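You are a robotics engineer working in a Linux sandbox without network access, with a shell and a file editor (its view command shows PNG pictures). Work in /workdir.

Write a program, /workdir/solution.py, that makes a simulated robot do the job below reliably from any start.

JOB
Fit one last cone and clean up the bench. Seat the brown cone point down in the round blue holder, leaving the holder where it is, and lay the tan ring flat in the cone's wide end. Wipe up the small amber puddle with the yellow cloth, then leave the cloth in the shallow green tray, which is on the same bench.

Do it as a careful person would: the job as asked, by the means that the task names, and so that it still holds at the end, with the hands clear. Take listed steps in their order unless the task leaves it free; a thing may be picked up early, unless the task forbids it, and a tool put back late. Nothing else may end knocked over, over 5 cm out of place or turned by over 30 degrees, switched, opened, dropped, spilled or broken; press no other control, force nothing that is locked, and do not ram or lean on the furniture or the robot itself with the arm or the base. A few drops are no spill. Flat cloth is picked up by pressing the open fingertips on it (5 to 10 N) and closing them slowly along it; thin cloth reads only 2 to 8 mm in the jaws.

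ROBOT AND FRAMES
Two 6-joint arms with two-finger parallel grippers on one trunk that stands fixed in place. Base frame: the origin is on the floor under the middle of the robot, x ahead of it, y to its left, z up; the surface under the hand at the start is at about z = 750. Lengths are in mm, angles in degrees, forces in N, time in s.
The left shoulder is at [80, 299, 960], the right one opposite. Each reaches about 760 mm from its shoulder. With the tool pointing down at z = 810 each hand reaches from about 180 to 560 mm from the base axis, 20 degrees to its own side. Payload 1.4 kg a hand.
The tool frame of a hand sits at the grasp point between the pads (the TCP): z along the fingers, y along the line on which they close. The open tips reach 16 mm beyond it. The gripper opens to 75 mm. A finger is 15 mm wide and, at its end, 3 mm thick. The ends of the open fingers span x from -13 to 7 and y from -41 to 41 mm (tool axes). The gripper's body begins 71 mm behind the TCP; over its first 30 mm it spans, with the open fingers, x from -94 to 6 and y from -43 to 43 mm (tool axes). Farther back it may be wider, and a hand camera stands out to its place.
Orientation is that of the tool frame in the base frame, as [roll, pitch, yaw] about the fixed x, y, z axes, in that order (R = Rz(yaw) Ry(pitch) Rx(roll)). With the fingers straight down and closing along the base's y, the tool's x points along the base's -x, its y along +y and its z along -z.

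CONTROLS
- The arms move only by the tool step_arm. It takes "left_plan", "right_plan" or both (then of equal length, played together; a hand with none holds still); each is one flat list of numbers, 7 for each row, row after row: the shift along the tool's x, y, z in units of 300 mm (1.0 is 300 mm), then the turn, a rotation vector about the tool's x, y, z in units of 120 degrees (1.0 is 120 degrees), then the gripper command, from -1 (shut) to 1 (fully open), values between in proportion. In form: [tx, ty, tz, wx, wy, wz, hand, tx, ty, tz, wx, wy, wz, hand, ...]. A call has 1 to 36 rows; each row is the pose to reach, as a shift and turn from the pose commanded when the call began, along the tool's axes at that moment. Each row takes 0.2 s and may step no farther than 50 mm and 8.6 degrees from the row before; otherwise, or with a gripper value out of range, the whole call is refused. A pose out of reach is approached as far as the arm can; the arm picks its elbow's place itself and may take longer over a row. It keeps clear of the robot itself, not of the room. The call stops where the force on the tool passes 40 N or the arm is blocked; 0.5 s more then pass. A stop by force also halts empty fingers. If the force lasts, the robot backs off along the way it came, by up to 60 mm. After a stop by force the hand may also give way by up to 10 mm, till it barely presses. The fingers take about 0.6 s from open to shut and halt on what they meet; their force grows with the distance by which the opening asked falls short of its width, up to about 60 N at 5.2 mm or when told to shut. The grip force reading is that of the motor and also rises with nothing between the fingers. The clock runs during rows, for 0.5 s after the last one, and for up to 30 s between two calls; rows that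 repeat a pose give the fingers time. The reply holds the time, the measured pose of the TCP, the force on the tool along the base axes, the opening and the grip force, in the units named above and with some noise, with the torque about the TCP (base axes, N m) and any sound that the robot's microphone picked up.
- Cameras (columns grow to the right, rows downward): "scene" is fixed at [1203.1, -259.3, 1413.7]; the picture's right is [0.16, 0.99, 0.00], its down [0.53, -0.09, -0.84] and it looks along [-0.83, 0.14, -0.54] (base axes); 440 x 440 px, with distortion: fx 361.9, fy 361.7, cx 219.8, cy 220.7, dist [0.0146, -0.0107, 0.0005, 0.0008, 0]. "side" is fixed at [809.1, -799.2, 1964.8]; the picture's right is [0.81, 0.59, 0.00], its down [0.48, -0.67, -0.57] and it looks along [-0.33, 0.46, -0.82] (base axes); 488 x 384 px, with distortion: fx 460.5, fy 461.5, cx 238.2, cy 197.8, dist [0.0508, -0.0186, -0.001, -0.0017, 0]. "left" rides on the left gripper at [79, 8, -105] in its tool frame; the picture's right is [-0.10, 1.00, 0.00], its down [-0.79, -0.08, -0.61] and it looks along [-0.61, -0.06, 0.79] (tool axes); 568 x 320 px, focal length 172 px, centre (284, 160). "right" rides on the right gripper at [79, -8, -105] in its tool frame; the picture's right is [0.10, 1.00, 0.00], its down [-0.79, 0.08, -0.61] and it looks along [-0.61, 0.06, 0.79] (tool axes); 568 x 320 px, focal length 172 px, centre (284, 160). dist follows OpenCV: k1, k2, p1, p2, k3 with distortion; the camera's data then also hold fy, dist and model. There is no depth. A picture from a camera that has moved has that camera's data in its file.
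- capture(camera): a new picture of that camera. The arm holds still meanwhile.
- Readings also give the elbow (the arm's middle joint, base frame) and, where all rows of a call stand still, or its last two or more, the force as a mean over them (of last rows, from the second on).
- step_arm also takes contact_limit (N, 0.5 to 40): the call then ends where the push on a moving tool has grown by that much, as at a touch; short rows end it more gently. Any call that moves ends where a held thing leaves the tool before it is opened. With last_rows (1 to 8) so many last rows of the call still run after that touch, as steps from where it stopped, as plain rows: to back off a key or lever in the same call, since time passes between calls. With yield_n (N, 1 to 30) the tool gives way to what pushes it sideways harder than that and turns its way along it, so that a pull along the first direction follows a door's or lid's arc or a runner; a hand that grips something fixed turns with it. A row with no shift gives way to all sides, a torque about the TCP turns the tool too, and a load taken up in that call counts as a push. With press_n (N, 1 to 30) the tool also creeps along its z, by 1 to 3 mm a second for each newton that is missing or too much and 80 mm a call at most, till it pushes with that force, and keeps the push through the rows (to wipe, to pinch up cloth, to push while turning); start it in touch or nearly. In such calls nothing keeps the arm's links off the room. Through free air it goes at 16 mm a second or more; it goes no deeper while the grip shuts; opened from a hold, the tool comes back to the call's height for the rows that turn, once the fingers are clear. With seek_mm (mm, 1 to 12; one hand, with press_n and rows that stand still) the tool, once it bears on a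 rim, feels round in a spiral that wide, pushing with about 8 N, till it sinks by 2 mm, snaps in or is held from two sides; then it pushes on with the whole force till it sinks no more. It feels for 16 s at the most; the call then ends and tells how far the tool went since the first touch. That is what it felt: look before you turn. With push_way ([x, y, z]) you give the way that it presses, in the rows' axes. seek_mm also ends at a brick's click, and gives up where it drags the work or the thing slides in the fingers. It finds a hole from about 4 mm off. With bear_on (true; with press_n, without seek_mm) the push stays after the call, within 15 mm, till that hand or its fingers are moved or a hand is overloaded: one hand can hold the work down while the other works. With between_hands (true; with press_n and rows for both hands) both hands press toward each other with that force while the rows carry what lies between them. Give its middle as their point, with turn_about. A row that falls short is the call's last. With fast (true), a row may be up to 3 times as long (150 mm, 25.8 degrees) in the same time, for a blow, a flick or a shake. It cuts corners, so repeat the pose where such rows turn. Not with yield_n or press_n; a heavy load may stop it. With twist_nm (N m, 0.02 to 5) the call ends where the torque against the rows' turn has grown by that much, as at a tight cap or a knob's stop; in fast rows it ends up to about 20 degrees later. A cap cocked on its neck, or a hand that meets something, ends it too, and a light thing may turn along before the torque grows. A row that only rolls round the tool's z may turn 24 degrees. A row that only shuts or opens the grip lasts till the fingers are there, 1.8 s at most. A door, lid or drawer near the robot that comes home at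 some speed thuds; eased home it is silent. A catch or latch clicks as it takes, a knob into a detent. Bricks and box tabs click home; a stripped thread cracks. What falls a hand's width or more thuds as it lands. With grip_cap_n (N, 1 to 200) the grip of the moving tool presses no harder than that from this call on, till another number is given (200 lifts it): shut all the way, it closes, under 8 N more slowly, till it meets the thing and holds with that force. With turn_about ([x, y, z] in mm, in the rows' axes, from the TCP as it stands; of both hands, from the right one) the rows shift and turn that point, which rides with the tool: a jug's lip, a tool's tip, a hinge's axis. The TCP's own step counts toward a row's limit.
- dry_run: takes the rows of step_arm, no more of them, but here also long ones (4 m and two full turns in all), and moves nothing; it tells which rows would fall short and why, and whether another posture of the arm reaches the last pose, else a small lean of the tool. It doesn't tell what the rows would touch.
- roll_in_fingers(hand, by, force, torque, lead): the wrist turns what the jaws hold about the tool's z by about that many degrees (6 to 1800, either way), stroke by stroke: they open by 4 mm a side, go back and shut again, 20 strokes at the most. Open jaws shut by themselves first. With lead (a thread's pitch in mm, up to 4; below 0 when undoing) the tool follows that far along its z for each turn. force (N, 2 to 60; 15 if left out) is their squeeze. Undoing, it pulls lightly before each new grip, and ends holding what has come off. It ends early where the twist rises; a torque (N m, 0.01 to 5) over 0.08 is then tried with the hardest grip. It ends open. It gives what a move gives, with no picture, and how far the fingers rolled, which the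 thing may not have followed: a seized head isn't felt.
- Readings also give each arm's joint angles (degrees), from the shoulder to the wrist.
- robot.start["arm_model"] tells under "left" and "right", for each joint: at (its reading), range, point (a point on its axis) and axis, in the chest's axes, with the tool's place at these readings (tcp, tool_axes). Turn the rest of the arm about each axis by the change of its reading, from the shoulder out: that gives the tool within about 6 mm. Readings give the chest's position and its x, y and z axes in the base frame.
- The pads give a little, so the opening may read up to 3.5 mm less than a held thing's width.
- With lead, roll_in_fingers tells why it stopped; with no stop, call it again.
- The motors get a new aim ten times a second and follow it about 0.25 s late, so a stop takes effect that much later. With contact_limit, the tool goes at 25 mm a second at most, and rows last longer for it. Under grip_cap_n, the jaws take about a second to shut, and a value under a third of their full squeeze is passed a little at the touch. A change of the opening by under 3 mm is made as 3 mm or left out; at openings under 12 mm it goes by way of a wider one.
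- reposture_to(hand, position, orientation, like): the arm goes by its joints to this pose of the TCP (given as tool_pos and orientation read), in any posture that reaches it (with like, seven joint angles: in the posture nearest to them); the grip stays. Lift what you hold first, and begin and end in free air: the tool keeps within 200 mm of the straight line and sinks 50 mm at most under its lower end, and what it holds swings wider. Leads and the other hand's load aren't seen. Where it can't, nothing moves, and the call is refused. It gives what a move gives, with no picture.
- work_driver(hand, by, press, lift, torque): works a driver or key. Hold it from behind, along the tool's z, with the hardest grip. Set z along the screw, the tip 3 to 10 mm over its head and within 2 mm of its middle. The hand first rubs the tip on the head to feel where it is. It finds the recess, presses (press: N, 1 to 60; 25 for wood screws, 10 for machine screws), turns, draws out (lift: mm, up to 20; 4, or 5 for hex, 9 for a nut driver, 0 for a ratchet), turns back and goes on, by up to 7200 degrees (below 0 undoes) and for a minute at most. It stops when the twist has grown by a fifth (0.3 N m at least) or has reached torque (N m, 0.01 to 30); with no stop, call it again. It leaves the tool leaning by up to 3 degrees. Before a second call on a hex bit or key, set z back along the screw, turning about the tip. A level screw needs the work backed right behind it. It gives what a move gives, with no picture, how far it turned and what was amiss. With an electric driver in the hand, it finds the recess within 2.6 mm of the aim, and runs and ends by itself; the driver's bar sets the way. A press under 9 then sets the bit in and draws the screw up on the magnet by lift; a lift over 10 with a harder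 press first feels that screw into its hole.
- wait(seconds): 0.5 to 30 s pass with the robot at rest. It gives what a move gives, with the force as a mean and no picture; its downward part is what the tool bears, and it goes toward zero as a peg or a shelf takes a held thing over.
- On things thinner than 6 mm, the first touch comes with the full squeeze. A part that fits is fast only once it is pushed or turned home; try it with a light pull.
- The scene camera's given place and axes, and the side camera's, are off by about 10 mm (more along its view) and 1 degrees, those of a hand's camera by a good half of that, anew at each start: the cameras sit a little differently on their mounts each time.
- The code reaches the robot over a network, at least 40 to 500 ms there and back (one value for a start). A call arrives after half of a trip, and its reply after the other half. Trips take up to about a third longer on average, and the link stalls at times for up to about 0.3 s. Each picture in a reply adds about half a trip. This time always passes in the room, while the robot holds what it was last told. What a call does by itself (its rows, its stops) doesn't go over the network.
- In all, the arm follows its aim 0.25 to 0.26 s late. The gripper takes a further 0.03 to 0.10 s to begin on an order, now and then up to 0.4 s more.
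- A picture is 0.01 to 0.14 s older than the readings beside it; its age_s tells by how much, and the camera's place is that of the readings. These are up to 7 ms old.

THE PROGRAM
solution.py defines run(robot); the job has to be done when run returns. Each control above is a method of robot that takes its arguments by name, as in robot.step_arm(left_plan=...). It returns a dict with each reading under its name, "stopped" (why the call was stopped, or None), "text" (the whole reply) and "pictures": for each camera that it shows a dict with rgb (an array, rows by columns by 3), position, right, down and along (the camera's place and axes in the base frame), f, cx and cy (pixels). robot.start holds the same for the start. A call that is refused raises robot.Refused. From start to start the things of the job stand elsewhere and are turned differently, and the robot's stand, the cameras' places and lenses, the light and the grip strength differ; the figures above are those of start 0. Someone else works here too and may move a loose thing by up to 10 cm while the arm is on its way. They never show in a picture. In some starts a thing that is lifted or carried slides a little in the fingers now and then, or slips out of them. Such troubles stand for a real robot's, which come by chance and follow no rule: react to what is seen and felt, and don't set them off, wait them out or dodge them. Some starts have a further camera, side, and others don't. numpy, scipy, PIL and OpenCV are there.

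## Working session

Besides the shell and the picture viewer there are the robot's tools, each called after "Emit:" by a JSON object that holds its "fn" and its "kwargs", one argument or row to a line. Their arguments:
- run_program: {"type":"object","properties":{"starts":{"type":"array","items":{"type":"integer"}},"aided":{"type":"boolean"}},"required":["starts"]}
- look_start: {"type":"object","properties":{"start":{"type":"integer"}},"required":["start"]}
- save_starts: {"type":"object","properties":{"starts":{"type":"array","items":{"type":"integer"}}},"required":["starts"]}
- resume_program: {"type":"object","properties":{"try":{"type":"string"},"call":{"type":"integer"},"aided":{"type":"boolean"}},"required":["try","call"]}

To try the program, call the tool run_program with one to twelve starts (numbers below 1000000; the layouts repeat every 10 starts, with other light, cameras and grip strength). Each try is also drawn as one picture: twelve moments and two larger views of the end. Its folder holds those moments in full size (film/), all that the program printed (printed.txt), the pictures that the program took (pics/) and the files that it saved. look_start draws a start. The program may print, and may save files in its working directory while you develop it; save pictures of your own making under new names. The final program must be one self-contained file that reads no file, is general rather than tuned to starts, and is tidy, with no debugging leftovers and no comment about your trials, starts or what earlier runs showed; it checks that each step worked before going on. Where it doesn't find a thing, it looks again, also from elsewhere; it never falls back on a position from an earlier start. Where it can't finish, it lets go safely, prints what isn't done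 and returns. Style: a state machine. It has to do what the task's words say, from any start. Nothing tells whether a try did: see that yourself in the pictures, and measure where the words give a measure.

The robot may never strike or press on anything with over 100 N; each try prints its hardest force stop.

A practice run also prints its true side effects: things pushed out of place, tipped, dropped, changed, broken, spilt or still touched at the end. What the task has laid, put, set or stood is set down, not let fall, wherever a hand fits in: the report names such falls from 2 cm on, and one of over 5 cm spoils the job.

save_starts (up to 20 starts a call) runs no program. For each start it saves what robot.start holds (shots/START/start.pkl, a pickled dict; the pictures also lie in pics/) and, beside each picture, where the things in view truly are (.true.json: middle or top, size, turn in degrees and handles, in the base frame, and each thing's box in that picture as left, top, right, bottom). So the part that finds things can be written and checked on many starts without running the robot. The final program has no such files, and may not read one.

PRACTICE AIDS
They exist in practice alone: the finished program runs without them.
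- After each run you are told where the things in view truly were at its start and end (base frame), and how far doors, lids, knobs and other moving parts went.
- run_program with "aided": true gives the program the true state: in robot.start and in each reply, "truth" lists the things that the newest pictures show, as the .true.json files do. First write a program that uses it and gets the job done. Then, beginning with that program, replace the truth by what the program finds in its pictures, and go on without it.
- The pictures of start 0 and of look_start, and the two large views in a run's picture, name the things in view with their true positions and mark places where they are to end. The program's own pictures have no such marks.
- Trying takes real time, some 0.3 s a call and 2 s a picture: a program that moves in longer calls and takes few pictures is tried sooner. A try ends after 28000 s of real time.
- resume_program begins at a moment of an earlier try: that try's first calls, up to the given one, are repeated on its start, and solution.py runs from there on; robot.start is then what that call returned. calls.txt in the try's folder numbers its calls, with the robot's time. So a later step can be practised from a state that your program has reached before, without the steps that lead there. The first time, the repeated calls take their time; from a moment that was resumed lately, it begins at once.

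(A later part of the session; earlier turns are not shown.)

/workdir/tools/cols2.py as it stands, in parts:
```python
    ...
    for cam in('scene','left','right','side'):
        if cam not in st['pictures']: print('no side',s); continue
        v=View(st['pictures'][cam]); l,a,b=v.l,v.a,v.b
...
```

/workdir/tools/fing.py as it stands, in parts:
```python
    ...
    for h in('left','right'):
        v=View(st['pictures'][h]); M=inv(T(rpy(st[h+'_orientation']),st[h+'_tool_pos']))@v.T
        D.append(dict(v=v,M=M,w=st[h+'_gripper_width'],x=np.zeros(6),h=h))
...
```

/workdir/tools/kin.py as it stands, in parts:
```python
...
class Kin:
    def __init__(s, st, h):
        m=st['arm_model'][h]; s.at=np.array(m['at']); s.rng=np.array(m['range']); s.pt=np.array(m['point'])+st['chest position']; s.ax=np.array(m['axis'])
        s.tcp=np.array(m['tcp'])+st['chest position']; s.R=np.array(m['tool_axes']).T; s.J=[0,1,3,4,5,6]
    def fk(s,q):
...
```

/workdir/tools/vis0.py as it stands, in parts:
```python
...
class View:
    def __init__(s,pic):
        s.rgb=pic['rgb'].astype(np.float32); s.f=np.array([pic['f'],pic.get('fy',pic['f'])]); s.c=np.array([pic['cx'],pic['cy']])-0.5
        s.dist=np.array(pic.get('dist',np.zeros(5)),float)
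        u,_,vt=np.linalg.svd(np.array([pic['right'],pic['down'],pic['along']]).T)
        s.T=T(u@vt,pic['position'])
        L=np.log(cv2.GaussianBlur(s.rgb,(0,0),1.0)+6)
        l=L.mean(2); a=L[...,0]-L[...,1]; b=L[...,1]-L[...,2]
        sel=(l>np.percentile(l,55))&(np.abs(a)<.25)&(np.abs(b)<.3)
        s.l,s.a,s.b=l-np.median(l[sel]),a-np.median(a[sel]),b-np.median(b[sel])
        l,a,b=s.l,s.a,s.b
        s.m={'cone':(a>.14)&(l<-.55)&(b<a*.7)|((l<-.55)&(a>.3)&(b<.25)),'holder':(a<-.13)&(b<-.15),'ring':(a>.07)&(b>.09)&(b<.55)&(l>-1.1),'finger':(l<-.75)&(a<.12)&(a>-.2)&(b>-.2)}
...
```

```bash
cd /workdir; cat > src/a_geom.py <<'E'
"""Seat the cone in its holder, lay the ring in it, wipe up the puddle, put the cloth in the tray.

Things are found by colour and measured by fitting their outlines.  The same outlines calibrate the
arms and cameras as the job goes on, so that all moves are planned in true bench coordinates.
Lengths are in mm, angles in degrees; a pose is a 4 x 4 matrix.
"""
from collections import namedtuple

import cv2
import numpy as np
from numpy.linalg import inv, norm
from scipy import ndimage
from scipy.spatial.transform import Rotation

BENCH = 750.0
UP = np.array([0.0, 0.0, 1.0])


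class Trouble(Exception):
    """A step cannot be carried on with."""


# ---------------------------------------------------------------- geometry

def turn(vector):
    return cv2.Rodrigues(np.radians(np.asarray(vector, float)))[0]


def turn_of(matrix):
    return Rotation.from_matrix(matrix[:3, :3]).as_rotvec(degrees=True)


def frame(axes=np.eye(3), at=(0, 0, 0)):
    pose = np.eye(4)
    pose[:3, :3], pose[:3, 3] = axes, at
    return pose


def shift(x=0.0, y=0.0, z=0.0):
    return frame(at=(x, y, z))


def spin(x=0.0, y=0.0, z=0.0):
    return frame(turn((x, y, z)))


def from_six(six):
    return frame(turn(six[3:]), six[:3])


def to_six(pose):
    return np.r_[pose[:3, 3], turn_of(pose)]


def nudged(pose, six):
    """The pose shifted, and turned about its own origin, along the base axes."""
    return frame(turn(six[3:]) @ pose[:3, :3], pose[:3, 3] + six[:3])


def gap(pose, goal):
    """The nudge that takes the pose to the goal."""
    return np.r_[goal[:3, 3] - pose[:3, 3], turn_of(goal[:3, :3] @ pose[:3, :3].T)]


def carry(pose, points):
    return np.asarray(points, float) @ pose[:3, :3].T + pose[:3, 3]


def standing(x, y, yaw, z=BENCH):
    return frame(turn((0, 0, yaw)), (x, y, z))


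def pointing_down(at, yaw=0.0, lean=0.0):
    """A tool pose; the fingers lean forward, away from the hand's camera."""
    return frame(turn((0, 0, yaw)) @ np.diag([-1.0, 1.0, -1.0]) @ turn((0, -lean, 0)), at)


def bearing(vector):
    return np.degrees(np.arctan2(vector[1], vector[0]))


def heading(angle):
    return np.array([np.cos(np.radians(angle)), np.sin(np.radians(angle)), 0.0])


def tilt_of(pose):
    return np.degrees(np.arccos(np.clip(pose[2, 2], -1, 1)))


def wrapped(angle, period=360.0):
    return (angle + period / 2) % period - period / 2


def slopes(function, x, step=1e-3):
    """A function's value and its Jacobian."""
    value = function(x)
    return value, np.array([(function(x + step * e) - value) / step for e in np.eye(len(x))]).T


# ---------------------------------------------------------------- shapes

def polygon(radius, z, sides=6, first=0.0):
    return np.array([radius * heading(first + 360 * k / sides) + z * UP for k in range(sides)])


def rounded_box(half_x, half_y, radius, z):
    return np.array([radius * heading(90 * k + a) + (sx * (half_x - radius), sy * (half_y - radius), z)
                     for k, (sx, sy) in enumerate(((1, 1), (-1, 1), (-1, -1), (1, -1)))
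                     for a in range(0, 91, 15)])


def arched_hexagon(corner, corner_z, flat, flat_z):
    ends, middles = polygon(corner, corner_z), polygon(flat, flat_z, first=30)
    return np.concatenate([ends * (1 - t) * (1 - 2 * t) + middles * 4 * t * (1 - t)
                           + np.roll(ends, -1, 0) * t * (2 * t - 1) for t in (0, .2, .4, .6, .8)])


CONE_HEIGHT, CONE_FLAT, CONE_SLOPE = 99.0, 35.3, 19.0
RING_HEIGHT, RING_WIDTH = 16.0, 58.0
HOLDER_HEIGHT = 52.0
TRAY_HALF, TRAY_HEIGHT = np.array([125.0, 150.0]), 50.0

# Convex parts in the thing's own frame (origin under its middle), the turn that leaves it alike,
# and the pixels by which its edge shows inside its true outline.
Shape = namedtuple("Shape", "parts period inset")
SHAPES = {
    "cone": Shape([np.r_[polygon(40.6, CONE_HEIGHT), polygon(2.1, 0)]], 60, 0.35),
    "holder": Shape([np.r_[polygon(40.2, 0, 48), polygon(40.2, 7.2, 48)],
                     np.r_[polygon(27.7, 0, 48), polygon(27.7, HOLDER_HEIGHT, 48)]], 60, 0.35),
    "socket": Shape([polygon(21.6, HOLDER_HEIGHT)], 60, 0.35),
    "ring": Shape([np.r_[arched_hexagon(33.5, 13, 29, RING_HEIGHT), polygon(27, 0)]], 60, 0.0),
    "tray": Shape([np.r_[rounded_box(125, 150, 15, 50), rounded_box(125, 150, 15, 45)],
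                   np.r_[rounded_box(118, 143, 12, 46), rounded_box(108, 133, 12, 0)]], 180, 0.0),
}

# A finger's outline as its hand's camera sees it, in tool axes, y counted from the pad's face.
FINGER = np.array([(7.7, 12.9, -30.5), (7.7, 6.9, -16.5), (7.7, 5.0, -8.5), (7.7, 3.7, -0.5),
                   (7.7, 2.6, 5.5), (7.7, 1.5, 11.5), (5.8, 0.2, 14.5), (-3.5, -0.2, 14.5),
                   (-7.0, -0.1, 11.5), (-13.3, 0.1, 5.5), (-19.1, 0.3, -0.5), (-26.6, 0.6, -10.5),
                   (-34.4, 0.8, -20.5), (-46.1, 1.3, -35.5)])
TIP = 16.0


E
cat > src/b_view.py <<'E'
# ---------------------------------------------------------------- pictures

# Hue range and least strength, in the plane of log(R/G) and log(G/B) measured from the bench.
COLOURS = {"cone": (-30, 27, 0.13), "ring": (33, 61, 0.13), "puddle": (61, 79, 0.17),
           "cloth": (79, 100, 0.40), "tray": (135, 180, 0.25), "holder": (-155, -110, 0.20)}
# The mix of R, G and B that rises where a thing ends; shadows don't show in the coloured mixes.
BRIGHTNESS = (0.3, 0.59, 0.11)
EDGE_MIX = {"ring": (-1.6, 0.0, 1.6), "tray": (1.0, -1.0, 0.0)}

Edges = namedtuple("Edges", "points pixels normals")
Fit = namedtuple("Fit", "pose edges match seen")


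class View:
    """One picture, its lens, the camera's pose as read and the colour of each pixel."""

    def __init__(self, camera, picture):
        self.camera = camera
        rgb = np.asarray(picture["rgb"], np.float32)
        self.size = np.array(rgb.shape[1::-1])
        self.focal = np.array([picture["f"], picture.get("fy", picture["f"])], float)
        self.centre = np.array([picture["cx"], picture["cy"]], float) - 0.5
        self.lens = np.array(picture.get("dist", np.zeros(5)), float)
        u, _, vt = np.linalg.svd(np.array([picture["right"], picture["down"], picture["along"]]).T)
        self.pose_read = frame(u @ vt, picture["position"])
        self.pose = self.pose_read
        self.joints = self.opening = None

        logs = np.log(cv2.GaussianBlur(rgb, (0, 0), 1.0) + 6)
        light, red, yellow = logs.mean(2), logs[..., 0] - logs[..., 1], logs[..., 1] - logs[..., 2]
        pale = (np.abs(red) < 0.25) & (np.abs(yellow) < 0.3)
        bench = pale & (light >= np.percentile(light[pale], 60))
        self.rgb = rgb / np.median(rgb[bench], axis=0)
        self.light, red, yellow = (x - np.median(x[bench]) for x in (light, red, yellow))
        hue, strength = np.degrees(np.arctan2(yellow, red)), np.hypot(red, yellow)
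        self.masks = {name: (hue > low) & (hue <= high) & (strength > least)
                      for name, (low, high, least) in COLOURS.items()}
        wide = cv2.GaussianBlur(red, (0, 0), 1.5)
        self.masks["cone"] = (self.masks["cone"] | (self.light < -1.7)) & (wide > 0.12) & (self.light < -0.7)
        for name in ("ring", "puddle", "tray", "holder", "cloth"):
            self.masks[name] &= (self.light > -2.0) & ~self.masks["cone"]
        coloured = np.any(list(self.masks.values()), axis=0)
        self.masks["finger"] = (self.light < -0.85) & ~coloured
        self.bare = ~coloured & ~self.masks["finger"]

    def project(self, points):
        """Pixels of points given in the camera's frame."""
        x = points[:, :2] / np.maximum(points[:, 2:], 1.0)
        if self.lens.any():
            k1, k2, p1, p2, k3 = self.lens
            (u, v), r2 = x.T, np.minimum((x ** 2).sum(1), 1.5)
            gain = 1 + k1 * r2 + k2 * r2 ** 2 + k3 * r2 ** 3
            x = np.c_[u * gain + 2 * p1 * u * v + p2 * (r2 + 2 * u * u),
                      v * gain + p1 * (r2 + 2 * v * v) + 2 * p2 * u * v]
        return x * self.focal + self.centre

    def pixels_of(self, points):
        return self.project(carry(inv(self.pose), points))

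    def on_level(self, pixels, z):
        """Where the rays through these pixels meet the level z."""
        x = (np.asarray(pixels, float).reshape(-1, 2) - self.centre) / self.focal
        if self.lens.any():
            x = cv2.undistortPoints(x[:, None], np.eye(3), self.lens)[:, 0]
        rays = np.c_[x, np.ones(len(x))] @ self.pose[:3, :3].T
        return self.pose[:3, 3] + rays * (z - self.pose[2, 3]) / np.minimum(rays[:, 2:], -1e-3)

    def inside(self, pixels, margin=3):
        return ((pixels >= margin) & (pixels <= self.size - 1 - margin)).all(-1)

    @staticmethod
    def sample(image, pixels):
        pixels = pixels.astype(np.float32).reshape(len(pixels), -1, 2)
        return cv2.remap(image.astype(np.float32), pixels[..., 0], pixels[..., 1], cv2.INTER_LINEAR,
                         borderMode=cv2.BORDER_REPLICATE)

    def blobs(self, name, least=12):
        """Masks of the connected patches of a colour, the largest first."""
        mask = cv2.morphologyEx(self.masks[name].astype(np.uint8), cv2.MORPH_OPEN, np.ones((3, 3)))
        count, labels, stats, _ = cv2.connectedComponentsWithStats(mask)
        order = sorted(range(1, count), key=lambda k: -stats[k, cv2.CC_STAT_AREA])
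        return [labels == k for k in order[:12] if stats[k, cv2.CC_STAT_AREA] >= least]

    def silhouette(self, name, pose):
        image = np.zeros(self.light.shape, np.uint8)
        for part in SHAPES[name].parts:
            pixels = np.clip(self.pixels_of(carry(pose, part)), -3000, 3000)
            cv2.fillConvexPoly(image, cv2.convexHull(np.round(pixels * 8).astype(np.int32)), 1, shift=3)
        return image > 0

    def outline(self, name, relative):
        """Points of a thing that lie on its outline, and the outward normals there."""
        parts = [(part, carry(relative, part)) for part in SHAPES[name].parts]
        if min(near[:, 2].min() for _, near in parts) < 15:
            return np.zeros((0, 3)), np.zeros((0, 2))
        hulls = [cv2.convexHull(self.project(near).astype(np.float32), returnPoints=False)[:, 0]
                 for _, near in parts]
        shapes = [self.project(near[hull]) for (_, near), hull in zip(parts, hulls)]
        points, normals = [], []
        for (part, near), hull, corners in zip(parts, hulls, shapes):
            sides = np.roll(corners, -1, 0) - corners
            lengths = np.maximum(norm(sides, axis=1), 1e-6)
            ends = np.cumsum(lengths)
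            along = np.arange(0.5, ends[-1], max(2.0, ends[-1] / 150))
            k = np.searchsorted(ends, along)
            t = (1 - (ends[k] - along) / lengths[k])[:, None]
            pixels = corners[k] + sides[k] * t
            normal = sides[k, ::-1] * (1, -1) / lengths[k, None]
            normal *= np.sign(((pixels - corners.mean(0)) * normal).sum(1))[:, None]
            free = np.ones(len(k), bool)
            for other in shapes:
                if other is not corners:
                    free &= [cv2.pointPolygonTest(other.astype(np.float32), tuple(p), True) < -2 for p in pixels]
            first, second = hull[k], np.roll(hull, -1)[k]
            t = t * near[first, 2:] / (t * near[first, 2:] + (1 - t) * near[second, 2:])
            points.append((part[first] * (1 - t) + part[second] * t)[free])
            normals.append(normal[free])
        return np.concatenate(points), np.concatenate(normals)

    def edges(self, name, relative, points, normals, reach):
        """The edges in the picture that lie nearest to these points of an outline."""
        if not len(points):
            return Edges(points, normals, normals)
        pixels = self.project(carry(relative, points))
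        start, good = np.zeros(len(pixels)), np.ones(len(pixels), bool)
        if name != "socket":
            t = np.arange(-reach - 1, reach + 1.01, 0.5)
            within = self.sample(self.masks[name], pixels[:, None] + normals[:, None] * t[:, None]) > 0.5
            cost = np.where(within[:, :-1] & ~within[:, 1:], np.abs(t[:-1]), np.inf)
            start, good = t[cost.argmin(1)] + 0.25, np.isfinite(cost.min(1))
        t = np.arange(-4, 4.01, 0.25)
        line = pixels[:, None] + normals[:, None] * (start[:, None] + t)[..., None]
        image = self.rgb @ np.float32(EDGE_MIX.get(name, BRIGHTNESS))
        sideways = normals[:, None, ::-1] * (1, -1)
        profile = np.mean([self.sample(image, line + sideways * k) for k in (-1, 0, 1)], axis=0)
        rise = ndimage.gaussian_filter1d(profile, 2.0, axis=1, order=1) * (np.abs(t) < 2.3)
        k, rows = rise.argmax(1).clip(1, len(t) - 2), np.arange(len(pixels))
        before, peak, after = rise[rows, k - 1], rise[rows, k], rise[rows, k + 1]
        good &= (peak > (0.004 if name == "socket" else 0.008)) & (before > 0) & (after > 0)
        fine = np.clip(0.5 * (before - after) / np.minimum(before - 2 * peak + after, -1e-9), -1, 1)
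        found = pixels + normals * (start + t[k] + 0.25 * fine)[:, None]
        good &= self.inside(found)
        beyond = found + 3 * normals
        if name == "socket":
            for side in (beyond, found - 2 * normals):
                good &= self.sample(self.masks["holder"], side)[:, 0] > 0.9
        elif name in EDGE_MIX:
            good &= self.sample(self.light, beyond)[:, 0] > -1.25
        else:
            good &= self.sample(self.light, beyond)[:, 0] > -0.7
        inset = SHAPES[name].inset if name in SHAPES else 0.0
        return Edges(points[good], (found + inset * normals)[good], normals[good])

    def misfit(self, relative, edges):
        return ((self.project(carry(relative, edges.points)) - edges.pixels) * edges.normals).sum(1)

    def thing_edges(self, name, pose, reach):
        relative = inv(self.pose) @ pose
        return self.edges(name, relative, *self.outline(name, relative), reach)

    def finger_edges(self, relative, reach):
        """Edges of both fingers; relative is the tool's pose in the camera's frame."""
        points, normals = [], []
        corners = FINGER if self.opening > 30 else FINGER[:7]
        for side in (1, -1):
            line = (corners + (0, self.opening / 2, 0)) * (1, side, 1)
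            pixels = self.project(carry(relative, line))
            for k in range(len(line) - 1):
                step = pixels[k + 1] - pixels[k]
                count = max(1, int(norm(step) / 1.5))
                points += [line[k] + (line[k + 1] - line[k]) * (j + 0.5) / count for j in range(count)]
                normals += [side * step[::-1] * (-1, 1) / norm(step)] * count
        return self.edges("finger", relative, np.array(points), np.array(normals), reach)

    def agreement(self, name, pose):
        """How well a thing's silhouette and its colour overlap, and what share of it shows."""
        shape, colour = self.silhouette(name, pose), self.masks[name]
        both = (shape & colour).sum()
        if both < 10:
            return 0.0, 0.0
        inner = cv2.erode(shape.astype(np.uint8), np.ones((3, 3))) > 0
        outer = cv2.dilate(shape.astype(np.uint8), np.ones((5, 5))) > 0
        _, labels = cv2.connectedComponents(colour.astype(np.uint8))
        spill = np.isin(labels, np.unique(labels[inner & colour])) & ~outer
        whole = sum(cv2.contourArea(cv2.convexHull(self.pixels_of(carry(pose, part)).astype(np.float32)))
                    for part in SHAPES[name].parts[:1])
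        return both / (both + (inner & self.bare).sum() + spill.sum()), both / max(whole, shape.sum())

    def fit(self, name, guess, spread, reaches=(10, 6, 4, 3, 2, 2)):
        """Fit a thing's outline from a guessed pose; spread is the doubt in its six directions."""
        six, to_camera = np.zeros(6), inv(self.pose)
        for reach in reaches:
            edges = self.thing_edges(name, nudged(guess, six), reach)
            if len(edges.points) < 10:
                return Fit(guess, edges, 0.0, 0.0)
            six = refine(lambda x: self.misfit(to_camera @ nudged(guess, x), edges), six, spread, reach)
        pose = nudged(guess, six)
        close = np.abs(self.misfit(to_camera @ pose, edges)) < 0.8
        match, seen = self.agreement(name, pose)
        return Fit(pose, edges, match * close.mean(), seen)

    def socket_edges(self, holder):
        """The turn of the holder's six-sided socket and its edges, if they show."""
        best = None
        for angle in range(0, 60, 4):
            pose = holder @ spin(z=angle)
            edges = self.thing_edges("socket", pose, 2)
            off = np.abs(self.misfit(inv(self.pose) @ pose, edges))
            score = np.exp(-off ** 2 / 0.5).sum()
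            if best is None or score > best[0]:
                best = score, pose, edges
        score, pose, edges = best
        total = len(self.outline("socket", inv(self.pose) @ pose)[0])
        return (pose, edges) if total >= 28 and score > 0.4 * total else None


def edge_weights(misfit, scale=0.4):
    """Robust weights; neighbouring points of an outline err alike, so many count as few."""
    return 1 / (1 + (misfit / scale) ** 2) / 0.3 ** 2 / max(1.0, len(misfit) / 14)


def refine(misfit, x, spread, reach):
    """A few robust Gauss-Newton steps, with x held to zero as firmly as spread says."""
    prior = np.diag(1 / np.square(np.asarray(spread, float)))
    for _ in range(3):
        value, jacobian = slopes(misfit, x)
        weighted = jacobian.T * edge_weights(value, 0.2 * reach)
        x = x - np.linalg.solve(weighted @ jacobian + prior, weighted @ value + prior @ x)
    return x


E
cat > src/c_world.py <<'E'
# ---------------------------------------------------------------- arm geometry

class Chain:
    """An arm's joints, from the model that the robot gives."""

    def __init__(self, start, hand):
        model, chest = start["arm_model"][hand], np.array(start["chest position"], float)
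        self.used = [k for k, axis in enumerate(model["axis"]) if norm(axis) > 0.5]
        self.rest = np.array(model["at"], float)[self.used]
        self.limits = np.array(model["range"], float)[self.used]
        self.points = np.array(model["point"], float)[self.used] + chest
        self.axes = np.array([np.divide(model["axis"][k], norm(model["axis"][k])) for k in self.used])
        u, _, vt = np.linalg.svd(np.array(model["tool_axes"], float).T)
        self.tool = frame(u @ vt, model["tcp"] + chest)
        self.shoulder = self.points[0]

    def links(self, joints):
        """The motion of each link from its rest."""
        motions, motion = [], np.eye(4)
        for point, axis, angle in zip(self.points, self.axes, joints - self.rest):
            axes = turn(axis * angle)
            motion = motion @ frame(axes, point - axes @ point)
            motions.append(motion)
        return motions

    def pose(self, joints):
        return self.links(joints)[-1] @ self.tool

    def solve(self, goal):
        """Joint angles for a tool pose, and the degrees left to the nearest limit (below 0: none)."""
        joints, scale = self.rest.copy(), np.array([1, 1, 1, 3, 3, 3.0])
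        side = self.axes[0, 2]
        joints[0] = side * bearing(goal[:3, 3] - self.shoulder)
        for _ in range(40):
            links = self.links(joints)
            pose = links[-1] @ self.tool
            error = gap(pose, goal) * scale
            if norm(error) < 0.02:
                return joints, min((joints - self.limits[:, 0]).min(), (self.limits[:, 1] - joints).min())
            columns = []
            for link, point, axis in zip(links, self.points, self.axes):
                axis = link[:3, :3] @ axis
                columns.append(np.r_[np.radians(np.cross(axis, pose[:3, 3] - carry(link, point))), axis] * scale)
            jacobian = np.array(columns).T
            step = np.linalg.solve(jacobian.T @ jacobian + 0.01 * np.eye(6), jacobian.T @ error)
            joints = np.clip(joints + step * min(1.0, 20 / np.abs(step).max()), *self.limits.T)
        return joints, -norm(error)


# ---------------------------------------------------------------- what is known

HANDS = ("left", "right")
THINGS = ("holder", "tray", "cone", "ring")
# Doubt at the start.  An arm: six joint offsets, a shift of its foot, its camera's mount.
ARM_DOUBT = [0.6, 0.6, 0.7, 2.7, 2.7, 2.7, 12, 12, 8, 3.5, 3.5, 5.5, 0.5, 0.5, 0.5]
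CAMERA_DOUBT = [7, 7, 12, 0.8, 0.8, 0.8]
HAND_WOBBLE, CAMERA_WOBBLE = [0.6] * 3 + [0.15] * 3, [0.3] * 3 + [0.03] * 3
FREE = np.array([300.0, 300.0, 100.0])


class World:
    """A Kalman filter over the errors of arms and cameras and the places of the standing things."""

    def __init__(self, start):
        self.chains = {hand: Chain(start, hand) for hand in HANDS}
        doubts = {**dict.fromkeys(HANDS, ARM_DOUBT), "scene": CAMERA_DOUBT, "side": CAMERA_DOUBT,
                  **dict.fromkeys(THINGS, FREE)}
        ends = np.cumsum([len(doubt) for doubt in doubts.values()])
        self.slot = {name: np.arange(end - len(doubt), end) for (name, doubt), end in zip(doubts.items(), ends)}
        self.x = np.zeros(ends[-1])
        self.cov = np.diag(np.concatenate(list(doubts.values())) ** 2.0)
        self.known = set()
        self.mounts = {hand: inv(pose_read(start, hand)) @ View(hand, start["pictures"][hand]).pose_read
                       for hand in HANDS}

    def place(self, name):
        return standing(*self.x[self.slot[name]])

    def doubt(self, name):
        return np.sqrt(np.diag(self.cov)[self.slot[name]])

    def correction(self, hand, joints, errors=None):
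        """What takes a tool pose as read to the true one."""
        errors = self.x[self.slot[hand]] if errors is None else errors
        chain = self.chains[hand]
        return shift(*errors[6:9]) @ chain.pose(joints + errors[:6]) @ inv(chain.pose(joints))

    def as_read(self, hand, true):
        """What the arm reads at a true tool pose, and the degrees left to its nearest limit."""
        errors, chain = self.x[self.slot[hand]], self.chains[hand]
        joints = chain.solve(shift(*-errors[6:9]) @ true)
        if joints[1] < 0:
            return true, joints[1]
        joints = joints[0] - errors[:6]
        return chain.pose(joints), min((joints - chain.limits[:, 0]).min(), (chain.limits[:, 1] - joints).min())

    def mount(self, hand, errors=None):
        errors = self.x[self.slot[hand]] if errors is None else errors
        return self.mounts[hand] @ from_six(errors[9:])

    def camera(self, view, errors=None):
        errors = self.x[self.slot[view.camera]] if errors is None else errors
        if view.camera in HANDS:
            return self.correction(view.camera, view.joints, errors) @ view.pose_read @ from_six(errors[9:])
        return view.pose_read @ from_six(errors)

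    def measure_mount(self, view):
        """Learn from the empty fingers in the picture how the camera sits on its hand."""
        hand, slot = view.camera, self.slot[view.camera][9:]
        doubt, start = np.array(ARM_DOUBT[9:]), self.x[slot]
        six = np.zeros(6)
        for reach in (12, 8, 5, 3, 2, 2):
            edges = view.finger_edges(inv(self.mounts[hand] @ from_six(start + six)), reach)
            if len(edges.points) < 40:
                return

            def misfit(x):
                return view.misfit(inv(self.mounts[hand] @ from_six(start + x)), edges)
            six = refine(misfit, six, doubt, reach)
        value, jacobian = slopes(misfit, six)
        if np.median(np.abs(value)) < 0.3:
            rows = np.zeros((len(value), len(self.x)))
            rows[:, slot] = jacobian
            self.x, self.cov = informed(self.x, self.cov, rows, jacobian @ six - value, edge_weights(value))

    def update(self, view, fits):
        """Take in the outlines of things that stand on the bench; returns those that were believed."""
        fits = dict(fits)
        while fits:
            x, cov, slots, worst, cost = self.solve(view, fits)
            if cost < 1.0:
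                break
            del fits[worst]
        else:
            return set()
        for name in sorted(fits, key=THINGS.index):
            old, new = self.slot[name], slots[name]
            if name in self.known:
                rows = np.zeros((3, len(x)))
                rows[:, old], rows[:, new] = -np.eye(3), np.eye(3)
                change = x[new] - x[old]
                change[2] = wrapped(change[2], SHAPES[name].period)
                noise = np.array([0.3, 0.3, 0.7]) ** 2
                spread = rows @ cov @ rows.T + np.diag(noise)
                if change @ np.linalg.solve(spread, change) < 30:
                    x, cov = informed(x, cov, rows, -change, 1 / noise)
            order = np.arange(len(x))
            order[old], order[new] = new, old
            x, cov = x[order], cov[np.ix_(order, order)]
            self.known.add(name)
        size = len(self.x)
        self.x, self.cov = x[:size], cov[:size, :size]
        view.pose = self.camera(view) @ from_six(x[size:size + 6])
        return set(fits)

    def solve(self, view, fits):
        """The state enlarged by this picture's own pose error and fresh places of the things in it."""
        size, own = len(self.x), self.slot[view.camera]
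        wobble = np.arange(size, size + 6)
        slots = {name: size + 6 + 3 * k + np.arange(3) for k, name in enumerate(fits)}
        outlines = {name: fit.edges for name, fit in fits.items()}
        places = []
        for name, fit in fits.items():
            pose = fit.pose
            socket = view.socket_edges(pose) if name == "holder" else None
            if socket:
                pose = socket[0]
                undo = inv(pose) @ fit.pose
                outer = fit.edges._replace(points=carry(undo, fit.edges.points))
                outlines[name] = Edges(*map(np.concatenate, zip(outer, socket[1])))
            places.append((*pose[:2, 3], bearing(pose[:, 0])))
            if name == "holder":
                round_holder = not socket
        prior = np.concatenate([self.x, np.zeros(6), *places])
        doubts = np.r_[HAND_WOBBLE if view.camera in HANDS else CAMERA_WOBBLE, np.tile(FREE, len(fits))]
        prior_cov = np.zeros((len(prior),) * 2)
        prior_cov[:size, :size], prior_cov[size:, size:] = self.cov, np.diag(doubts ** 2)
        free = np.concatenate([own, wobble, *slots.values()])
        bounds = np.cumsum([len(edges.points) for edges in outlines.values()])[:-1]

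        def misfit(part):
            state = prior.copy()
            state[free] = part
            to_camera = inv(self.camera(view, state[own]) @ from_six(state[wobble]))
            if "holder" in fits and round_holder:
                state[slots["holder"][2]] = prior[slots["holder"][2]]
            return np.concatenate([view.misfit(to_camera @ standing(*state[slots[name]]), edges)
                                   for name, edges in outlines.items()])

        x = prior
        for scale in (8, 4, 2, 1, 0.5, 0.4, 0.4):
            value, jacobian = slopes(misfit, x[free])
            rows = np.zeros((len(value), len(x)))
            rows[:, free] = jacobian
            weights = np.concatenate([edge_weights(part, scale) for part in np.split(value, bounds)])
            x, cov = informed(prior, prior_cov, rows, rows @ (x - prior) - value, weights)
        left = dict(zip(outlines, (np.percentile(np.abs(part), 70) for part in np.split(misfit(x[free]), bounds))))
        worst = max(left, key=left.get)
        strain = (x - prior)[:size + 6]
        strain = strain @ np.linalg.solve(prior_cov[:size + 6, :size + 6], strain)
        return x, cov, slots, worst, max(left[worst] / 0.8, strain / 60)


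def informed(x, cov, rows, change, weights):
    """A Gaussian belief after measuring that rows @ (new x - x) equals change."""
    weighted = rows.T * weights
    cov = np.linalg.solve(np.eye(len(x)) + cov @ weighted @ rows, cov)
    cov = (cov + cov.T) / 2
    return x + cov @ weighted @ change, cov


def pose_read(reading, hand):
    axes = Rotation.from_euler("xyz", reading[hand + "_orientation"], degrees=True).as_matrix()
    return frame(axes, reading[hand + "_tool_pos"])


# ---------------------------------------------------------------- finding things

MIDDLE_HEIGHT = {"cone": 75.0, "holder": 25.0, "ring": 12.0, "tray": 35.0}


def on_work_area(point):
    return 130 < point[0] < 850 and abs(point[1]) < 680


def find_standing(view, name, hint=None):
    """The best fit of a thing that stands upright on the bench, or None."""
    spread = (100, 100, 12, 3, 3, 30)
    if hint is not None:
        fit = view.fit(name, hint, spread, (5, 3, 2, 2))
        if fit.match > 0.75 and fit.seen > 0.3:
            return fit
    best, period = None, SHAPES[name].period
    for blob in view.blobs(name)[:5]:
        middle = np.argwhere(blob).mean(0)[::-1]
        at = view.on_level(middle, BENCH + MIDDLE_HEIGHT[name])[0]
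        if not on_work_area(at) or not 0.25 < blob.sum() / max(view.silhouette(name, standing(*at[:2], 0)).sum(), 1) < 2.5:
            continue
        for yaw in np.arange(0, period, {"holder": period, "tray": 30}.get(name, 20)):
            fit = view.fit(name, standing(*at[:2], yaw), spread, (20, 14, 10, 6, 4, 3, 2, 2)[0 if name == "tray" else 2:])
            if fit.match > 0.6 and fit.seen > 0.4 and (best is None or fit.match > best.match):
                best = fit
    return best


E
cat > tools/lib.py <<'E'
import pickle,glob,sys,time
exec(''.join(open(f'/workdir/src/{n}.py').read() for n in ('a_geom','b_view','c_world')))
np.set_printoptions(precision=2, suppress=True, linewidth=200)
NAMES={'cone':'brown cone','holder':'cone holder','ring':'tan ring','tray':'green packing tray'}
def mkview(W,r,cam):
    v=View(cam,r['pictures'][cam])
    if cam in HANDS: v.joints=np.array(r[cam+'_joint angles'])[W.chains[cam].used]; v.opening=r[cam+'_gripper_width']
    v.pose=W.camera(v); return v
def draw(view,obs,scale=2):
    im=cv2.resize((255*np.clip(view.rgb*.7,0,1)**.7).astype(np.uint8)[...,::-1],None,fx=scale,fy=scale,interpolation=cv2.INTER_CUBIC)
    for uv,col in obs:
        for q in uv: cv2.circle(im,tuple(np.round(((q+.5)*scale-.5)*8).astype(int).tolist()),7,col,-1,cv2.LINE_AA,3)
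    return im
E
cat > tools/t1.py <<'E'
import sys; sys.path.insert(0,'tools')
from lib import *
out=[]
for st in range(10):
    log=pickle.load(open(f'runs/003_start{st}/log.pkl','rb')); W=World(log[0][1]); th=log[0][1]['truthall']; t0=time.time(); line=''
    for i,(tag,r) in enumerate(log):
        if tag not in('cap','start'): continue
        for cam in r['pictures']:
            v=mkview(W,r,cam)
            if cam in HANDS and i<8: W.measure_mount(v); v.pose=W.camera(v)
            fits={n:f for n in THINGS for f in [find_standing(v,n,W.place(n) if n in W.known else None)] if f}
            ok=W.update(v,fits)
            line+=' '+cam[0]+':'+''.join(n[0].upper() if n in ok else n[0] for n in fits)
            if ok: out.append((st,i,cam,v.pose,{n:W.place(n) for n in ok}))
    print(st,f'{time.time()-t0:.0f}s',line)
    h=gap(standing(*th['cone holder']['centre'][:2],0),W.place('holder'))[:2]
    print('   ',[(n,np.round(np.r_[W.x[W.slot[n]][:2]-th[NAMES[n]]['centre'][:2]-h*(n!='holder'),wrapped(W.x[W.slot[n]][2]-th[NAMES[n]]['yaw'],SHAPES[n].period)],1).tolist()) for n in THINGS])
pickle.dump(out,open('view/t1.pkl','wb'))
E
time python3 tools/t1.py
```

```text
0 4s  s:HTCR r:HTCr l:HTCR s:HTCR l:HCR l:HCR l:HCR l:HCR l:HCR l:HTCR l:H l:HTCR l:HCr l:HTCr l:HTCR l:H l:Hr l:HCR l:CR l:CR l:HCR l:HCR r:HC r:HC r:HC r:H r:H r:T s:HTCr
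    [('holder', [3.0, 1.6, -0.5]), ('tray', [-3.0, 3.3, 0.2]), ('cone', [1.3, -0.7, -0.0]), ('ring', [0.6, -0.4, 0.6])]
1 5s  s:HTCr r:HTcR l:HTCR s:HTCR l:HTCR l:HTCR l:HTCR l:HTCR l:HCR l:HTCR l:HR l:HTCR l:HCR l:TCr l:HtCR l:h l:HR l:HCR l:HCR l:HR l:HTCR l:HTCR r:HCr r:HCr r:HCr r:HCr r:Hr r:HTr s:HTCr
    [('holder', [3.0, 9.8, 2.0]), ('tray', [-6.2, 12.9, -0.7]), ('cone', [6.4, -0.8, -2.4]), ('ring', [-3.2, -1.1, 1.9])]
2 5s  s:HTCr r:HTCr l:HTCR s:HTCR l:HCR l:HCR l:HCR l:HCR l:HCR l:HTC l:H l:HTCR l:HCR l:HTCr l:HTC l:H l:HCR l:HCR l:HCr l:Cr l:HCR l:HTCR r:HCR r:HCR r:HCR r:H r:H r:T s:HTCR
    [('holder', [-3.0, 15.1, 1.6]), ('tray', [5.7, 7.6, -1.1]), ('cone', [2.0, -0.4, 0.8]), ('ring', [-5.4, 6.4, -17.1])]
3 5s  s:HTCR r:HTCr l:HTCR s:HTCR l:HCR l:HCR l:HCR l:HCR l:HCR l:HTCR l:H l:TCR l:HCR l:HTCR l:HTCR l:H l:HR l:HCR l:HCr l:r l:HCR l:HTCR r:HCR r:HCr r:HCr r:H r: r:T s:HTCR
    [('holder', [-0.8, 13.3, 1.5]), ('tray', [2.0, 6.3, -0.4]), ('cone', [3.1, -1.3, 0.7]), ('ring', [-2.0, 1.1, -3.7])]
4 6s  s:HTCr r:HTCr l:HTCR s:HTCR l:HCR l:HCR l:HCR l:HCR l:HCR l:HTCR l:H l:HTCr l:HCr l:HTCr l:HTCr l:H l:HR l:HCr l:HCR l:HCr l:HCR l:HCR r:HC r:HC r:HC r:H r:H r:HT s:HTCr
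    [('holder', [6.1, 20.8, 0.3]), ('tray', [5.3, 6.6, -0.5]), ('cone', [2.2, -2.6, 0.1]), ('ring', [-0.1, -1.8, 1.8])]
5 5s  s:HTCr r:TCR l:HTCR s:HTCR l:HTCR l:HTCR l:HTCR l:HTCR l:HCR l:HTCR l:H l:HTCr l:HCr l:HTCr l:HTCr l:H l:HCR l:HCR l:HCR l:Hr l:HTCR l:TCR r:HC r:HC r:HCR r:HCr r:Hr r:HT s:HTCR
    [('holder', [3.2, 10.9, -0.1]), ('tray', [4.0, 7.0, 0.6]), ('cone', [1.6, -0.9, 0.1]), ('ring', [-4.2, 4.8, 11.8])]
6 4s  s:HTCR r:HTCR l:HCR s:HTCR l:HCR l:HCR l:HCR l:HCR l:HCR l:HTCR l:HR l:HTCR l:HCR l:HTCR l:HTCr l:Hr l:HR l:HCR l:HR l:Hr l:HCR l:HCR r:HCR r:HCr r:HCR r:Hr r:HR r:HT s:HTCR
    [('holder', [2.1, 9.2, 0.8]), ('tray', [3.2, 1.9, 0.3]), ('cone', [2.0, -3.3, 0.4]), ('ring', [1.0, 4.1, -16.7])]
7 5s  s:HTCR r:HTCR l:HTCR s:HTCR l:HTCR l:HCR l:HTCR l:HCR l:HCR l:HTCR l:H l:HTCr l:HCR l:HTCR l:HTCR l:H l:HR l:HCR l:HCR l:HCR l:HCR l:HTCR r:HC r:HCR r:HCR r:HR r:H r:HT s:HTCR
    [('holder', [1.6, 12.1, 0.3]), ('tray', [5.0, 3.9, -0.3]), ('cone', [2.5, -3.1, 0.6]), ('ring', [0.6, 0.8, -0.7])]
8 5s  s:TCr r:HTCR l:HTCR s:HTCr l:HCR l:HCR l:HCR l:HCR l:HR l:HTCR l:H l:TCR l:HCr l:HTCr l:HTCr l:H l:HR l:HCR l:HR l:Hr l:HCR l:HTCR r:CR r:HCR r:Cr r:HCr r:H r:Ht s:HTCr
    [('holder', [6.0, -2.1, -23.1]), ('tray', [3.0, 13.5, 0.3]), ('cone', [8.7, -0.7, 0.5]), ('ring', [-8.1, 11.2, 6.6])]
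9 5s  s:HTCR r:HTCr l:HTCR s:HTCr l:HTCR l:HTCR l:HTCR l:HTCR l:HCR l:HTCR l:HC l:HTCr l:HCr l:HTCr l:HTCr l:H l:Hr l:HCR l:CR l:CR l:HTCR l:HTCR r:HC r:HC r:HC r:H r:H r:T s:HTR
    [('holder', [1.2, 9.5, 0.1]), ('tray', [1.5, 1.1, -0.6]), ('cone', [1.0, -2.5, -0.3]), ('ring', [-4.4, 7.3, 7.7])]
real	0m51.142s
user	1m30.109s
sys	0m0.297s
```

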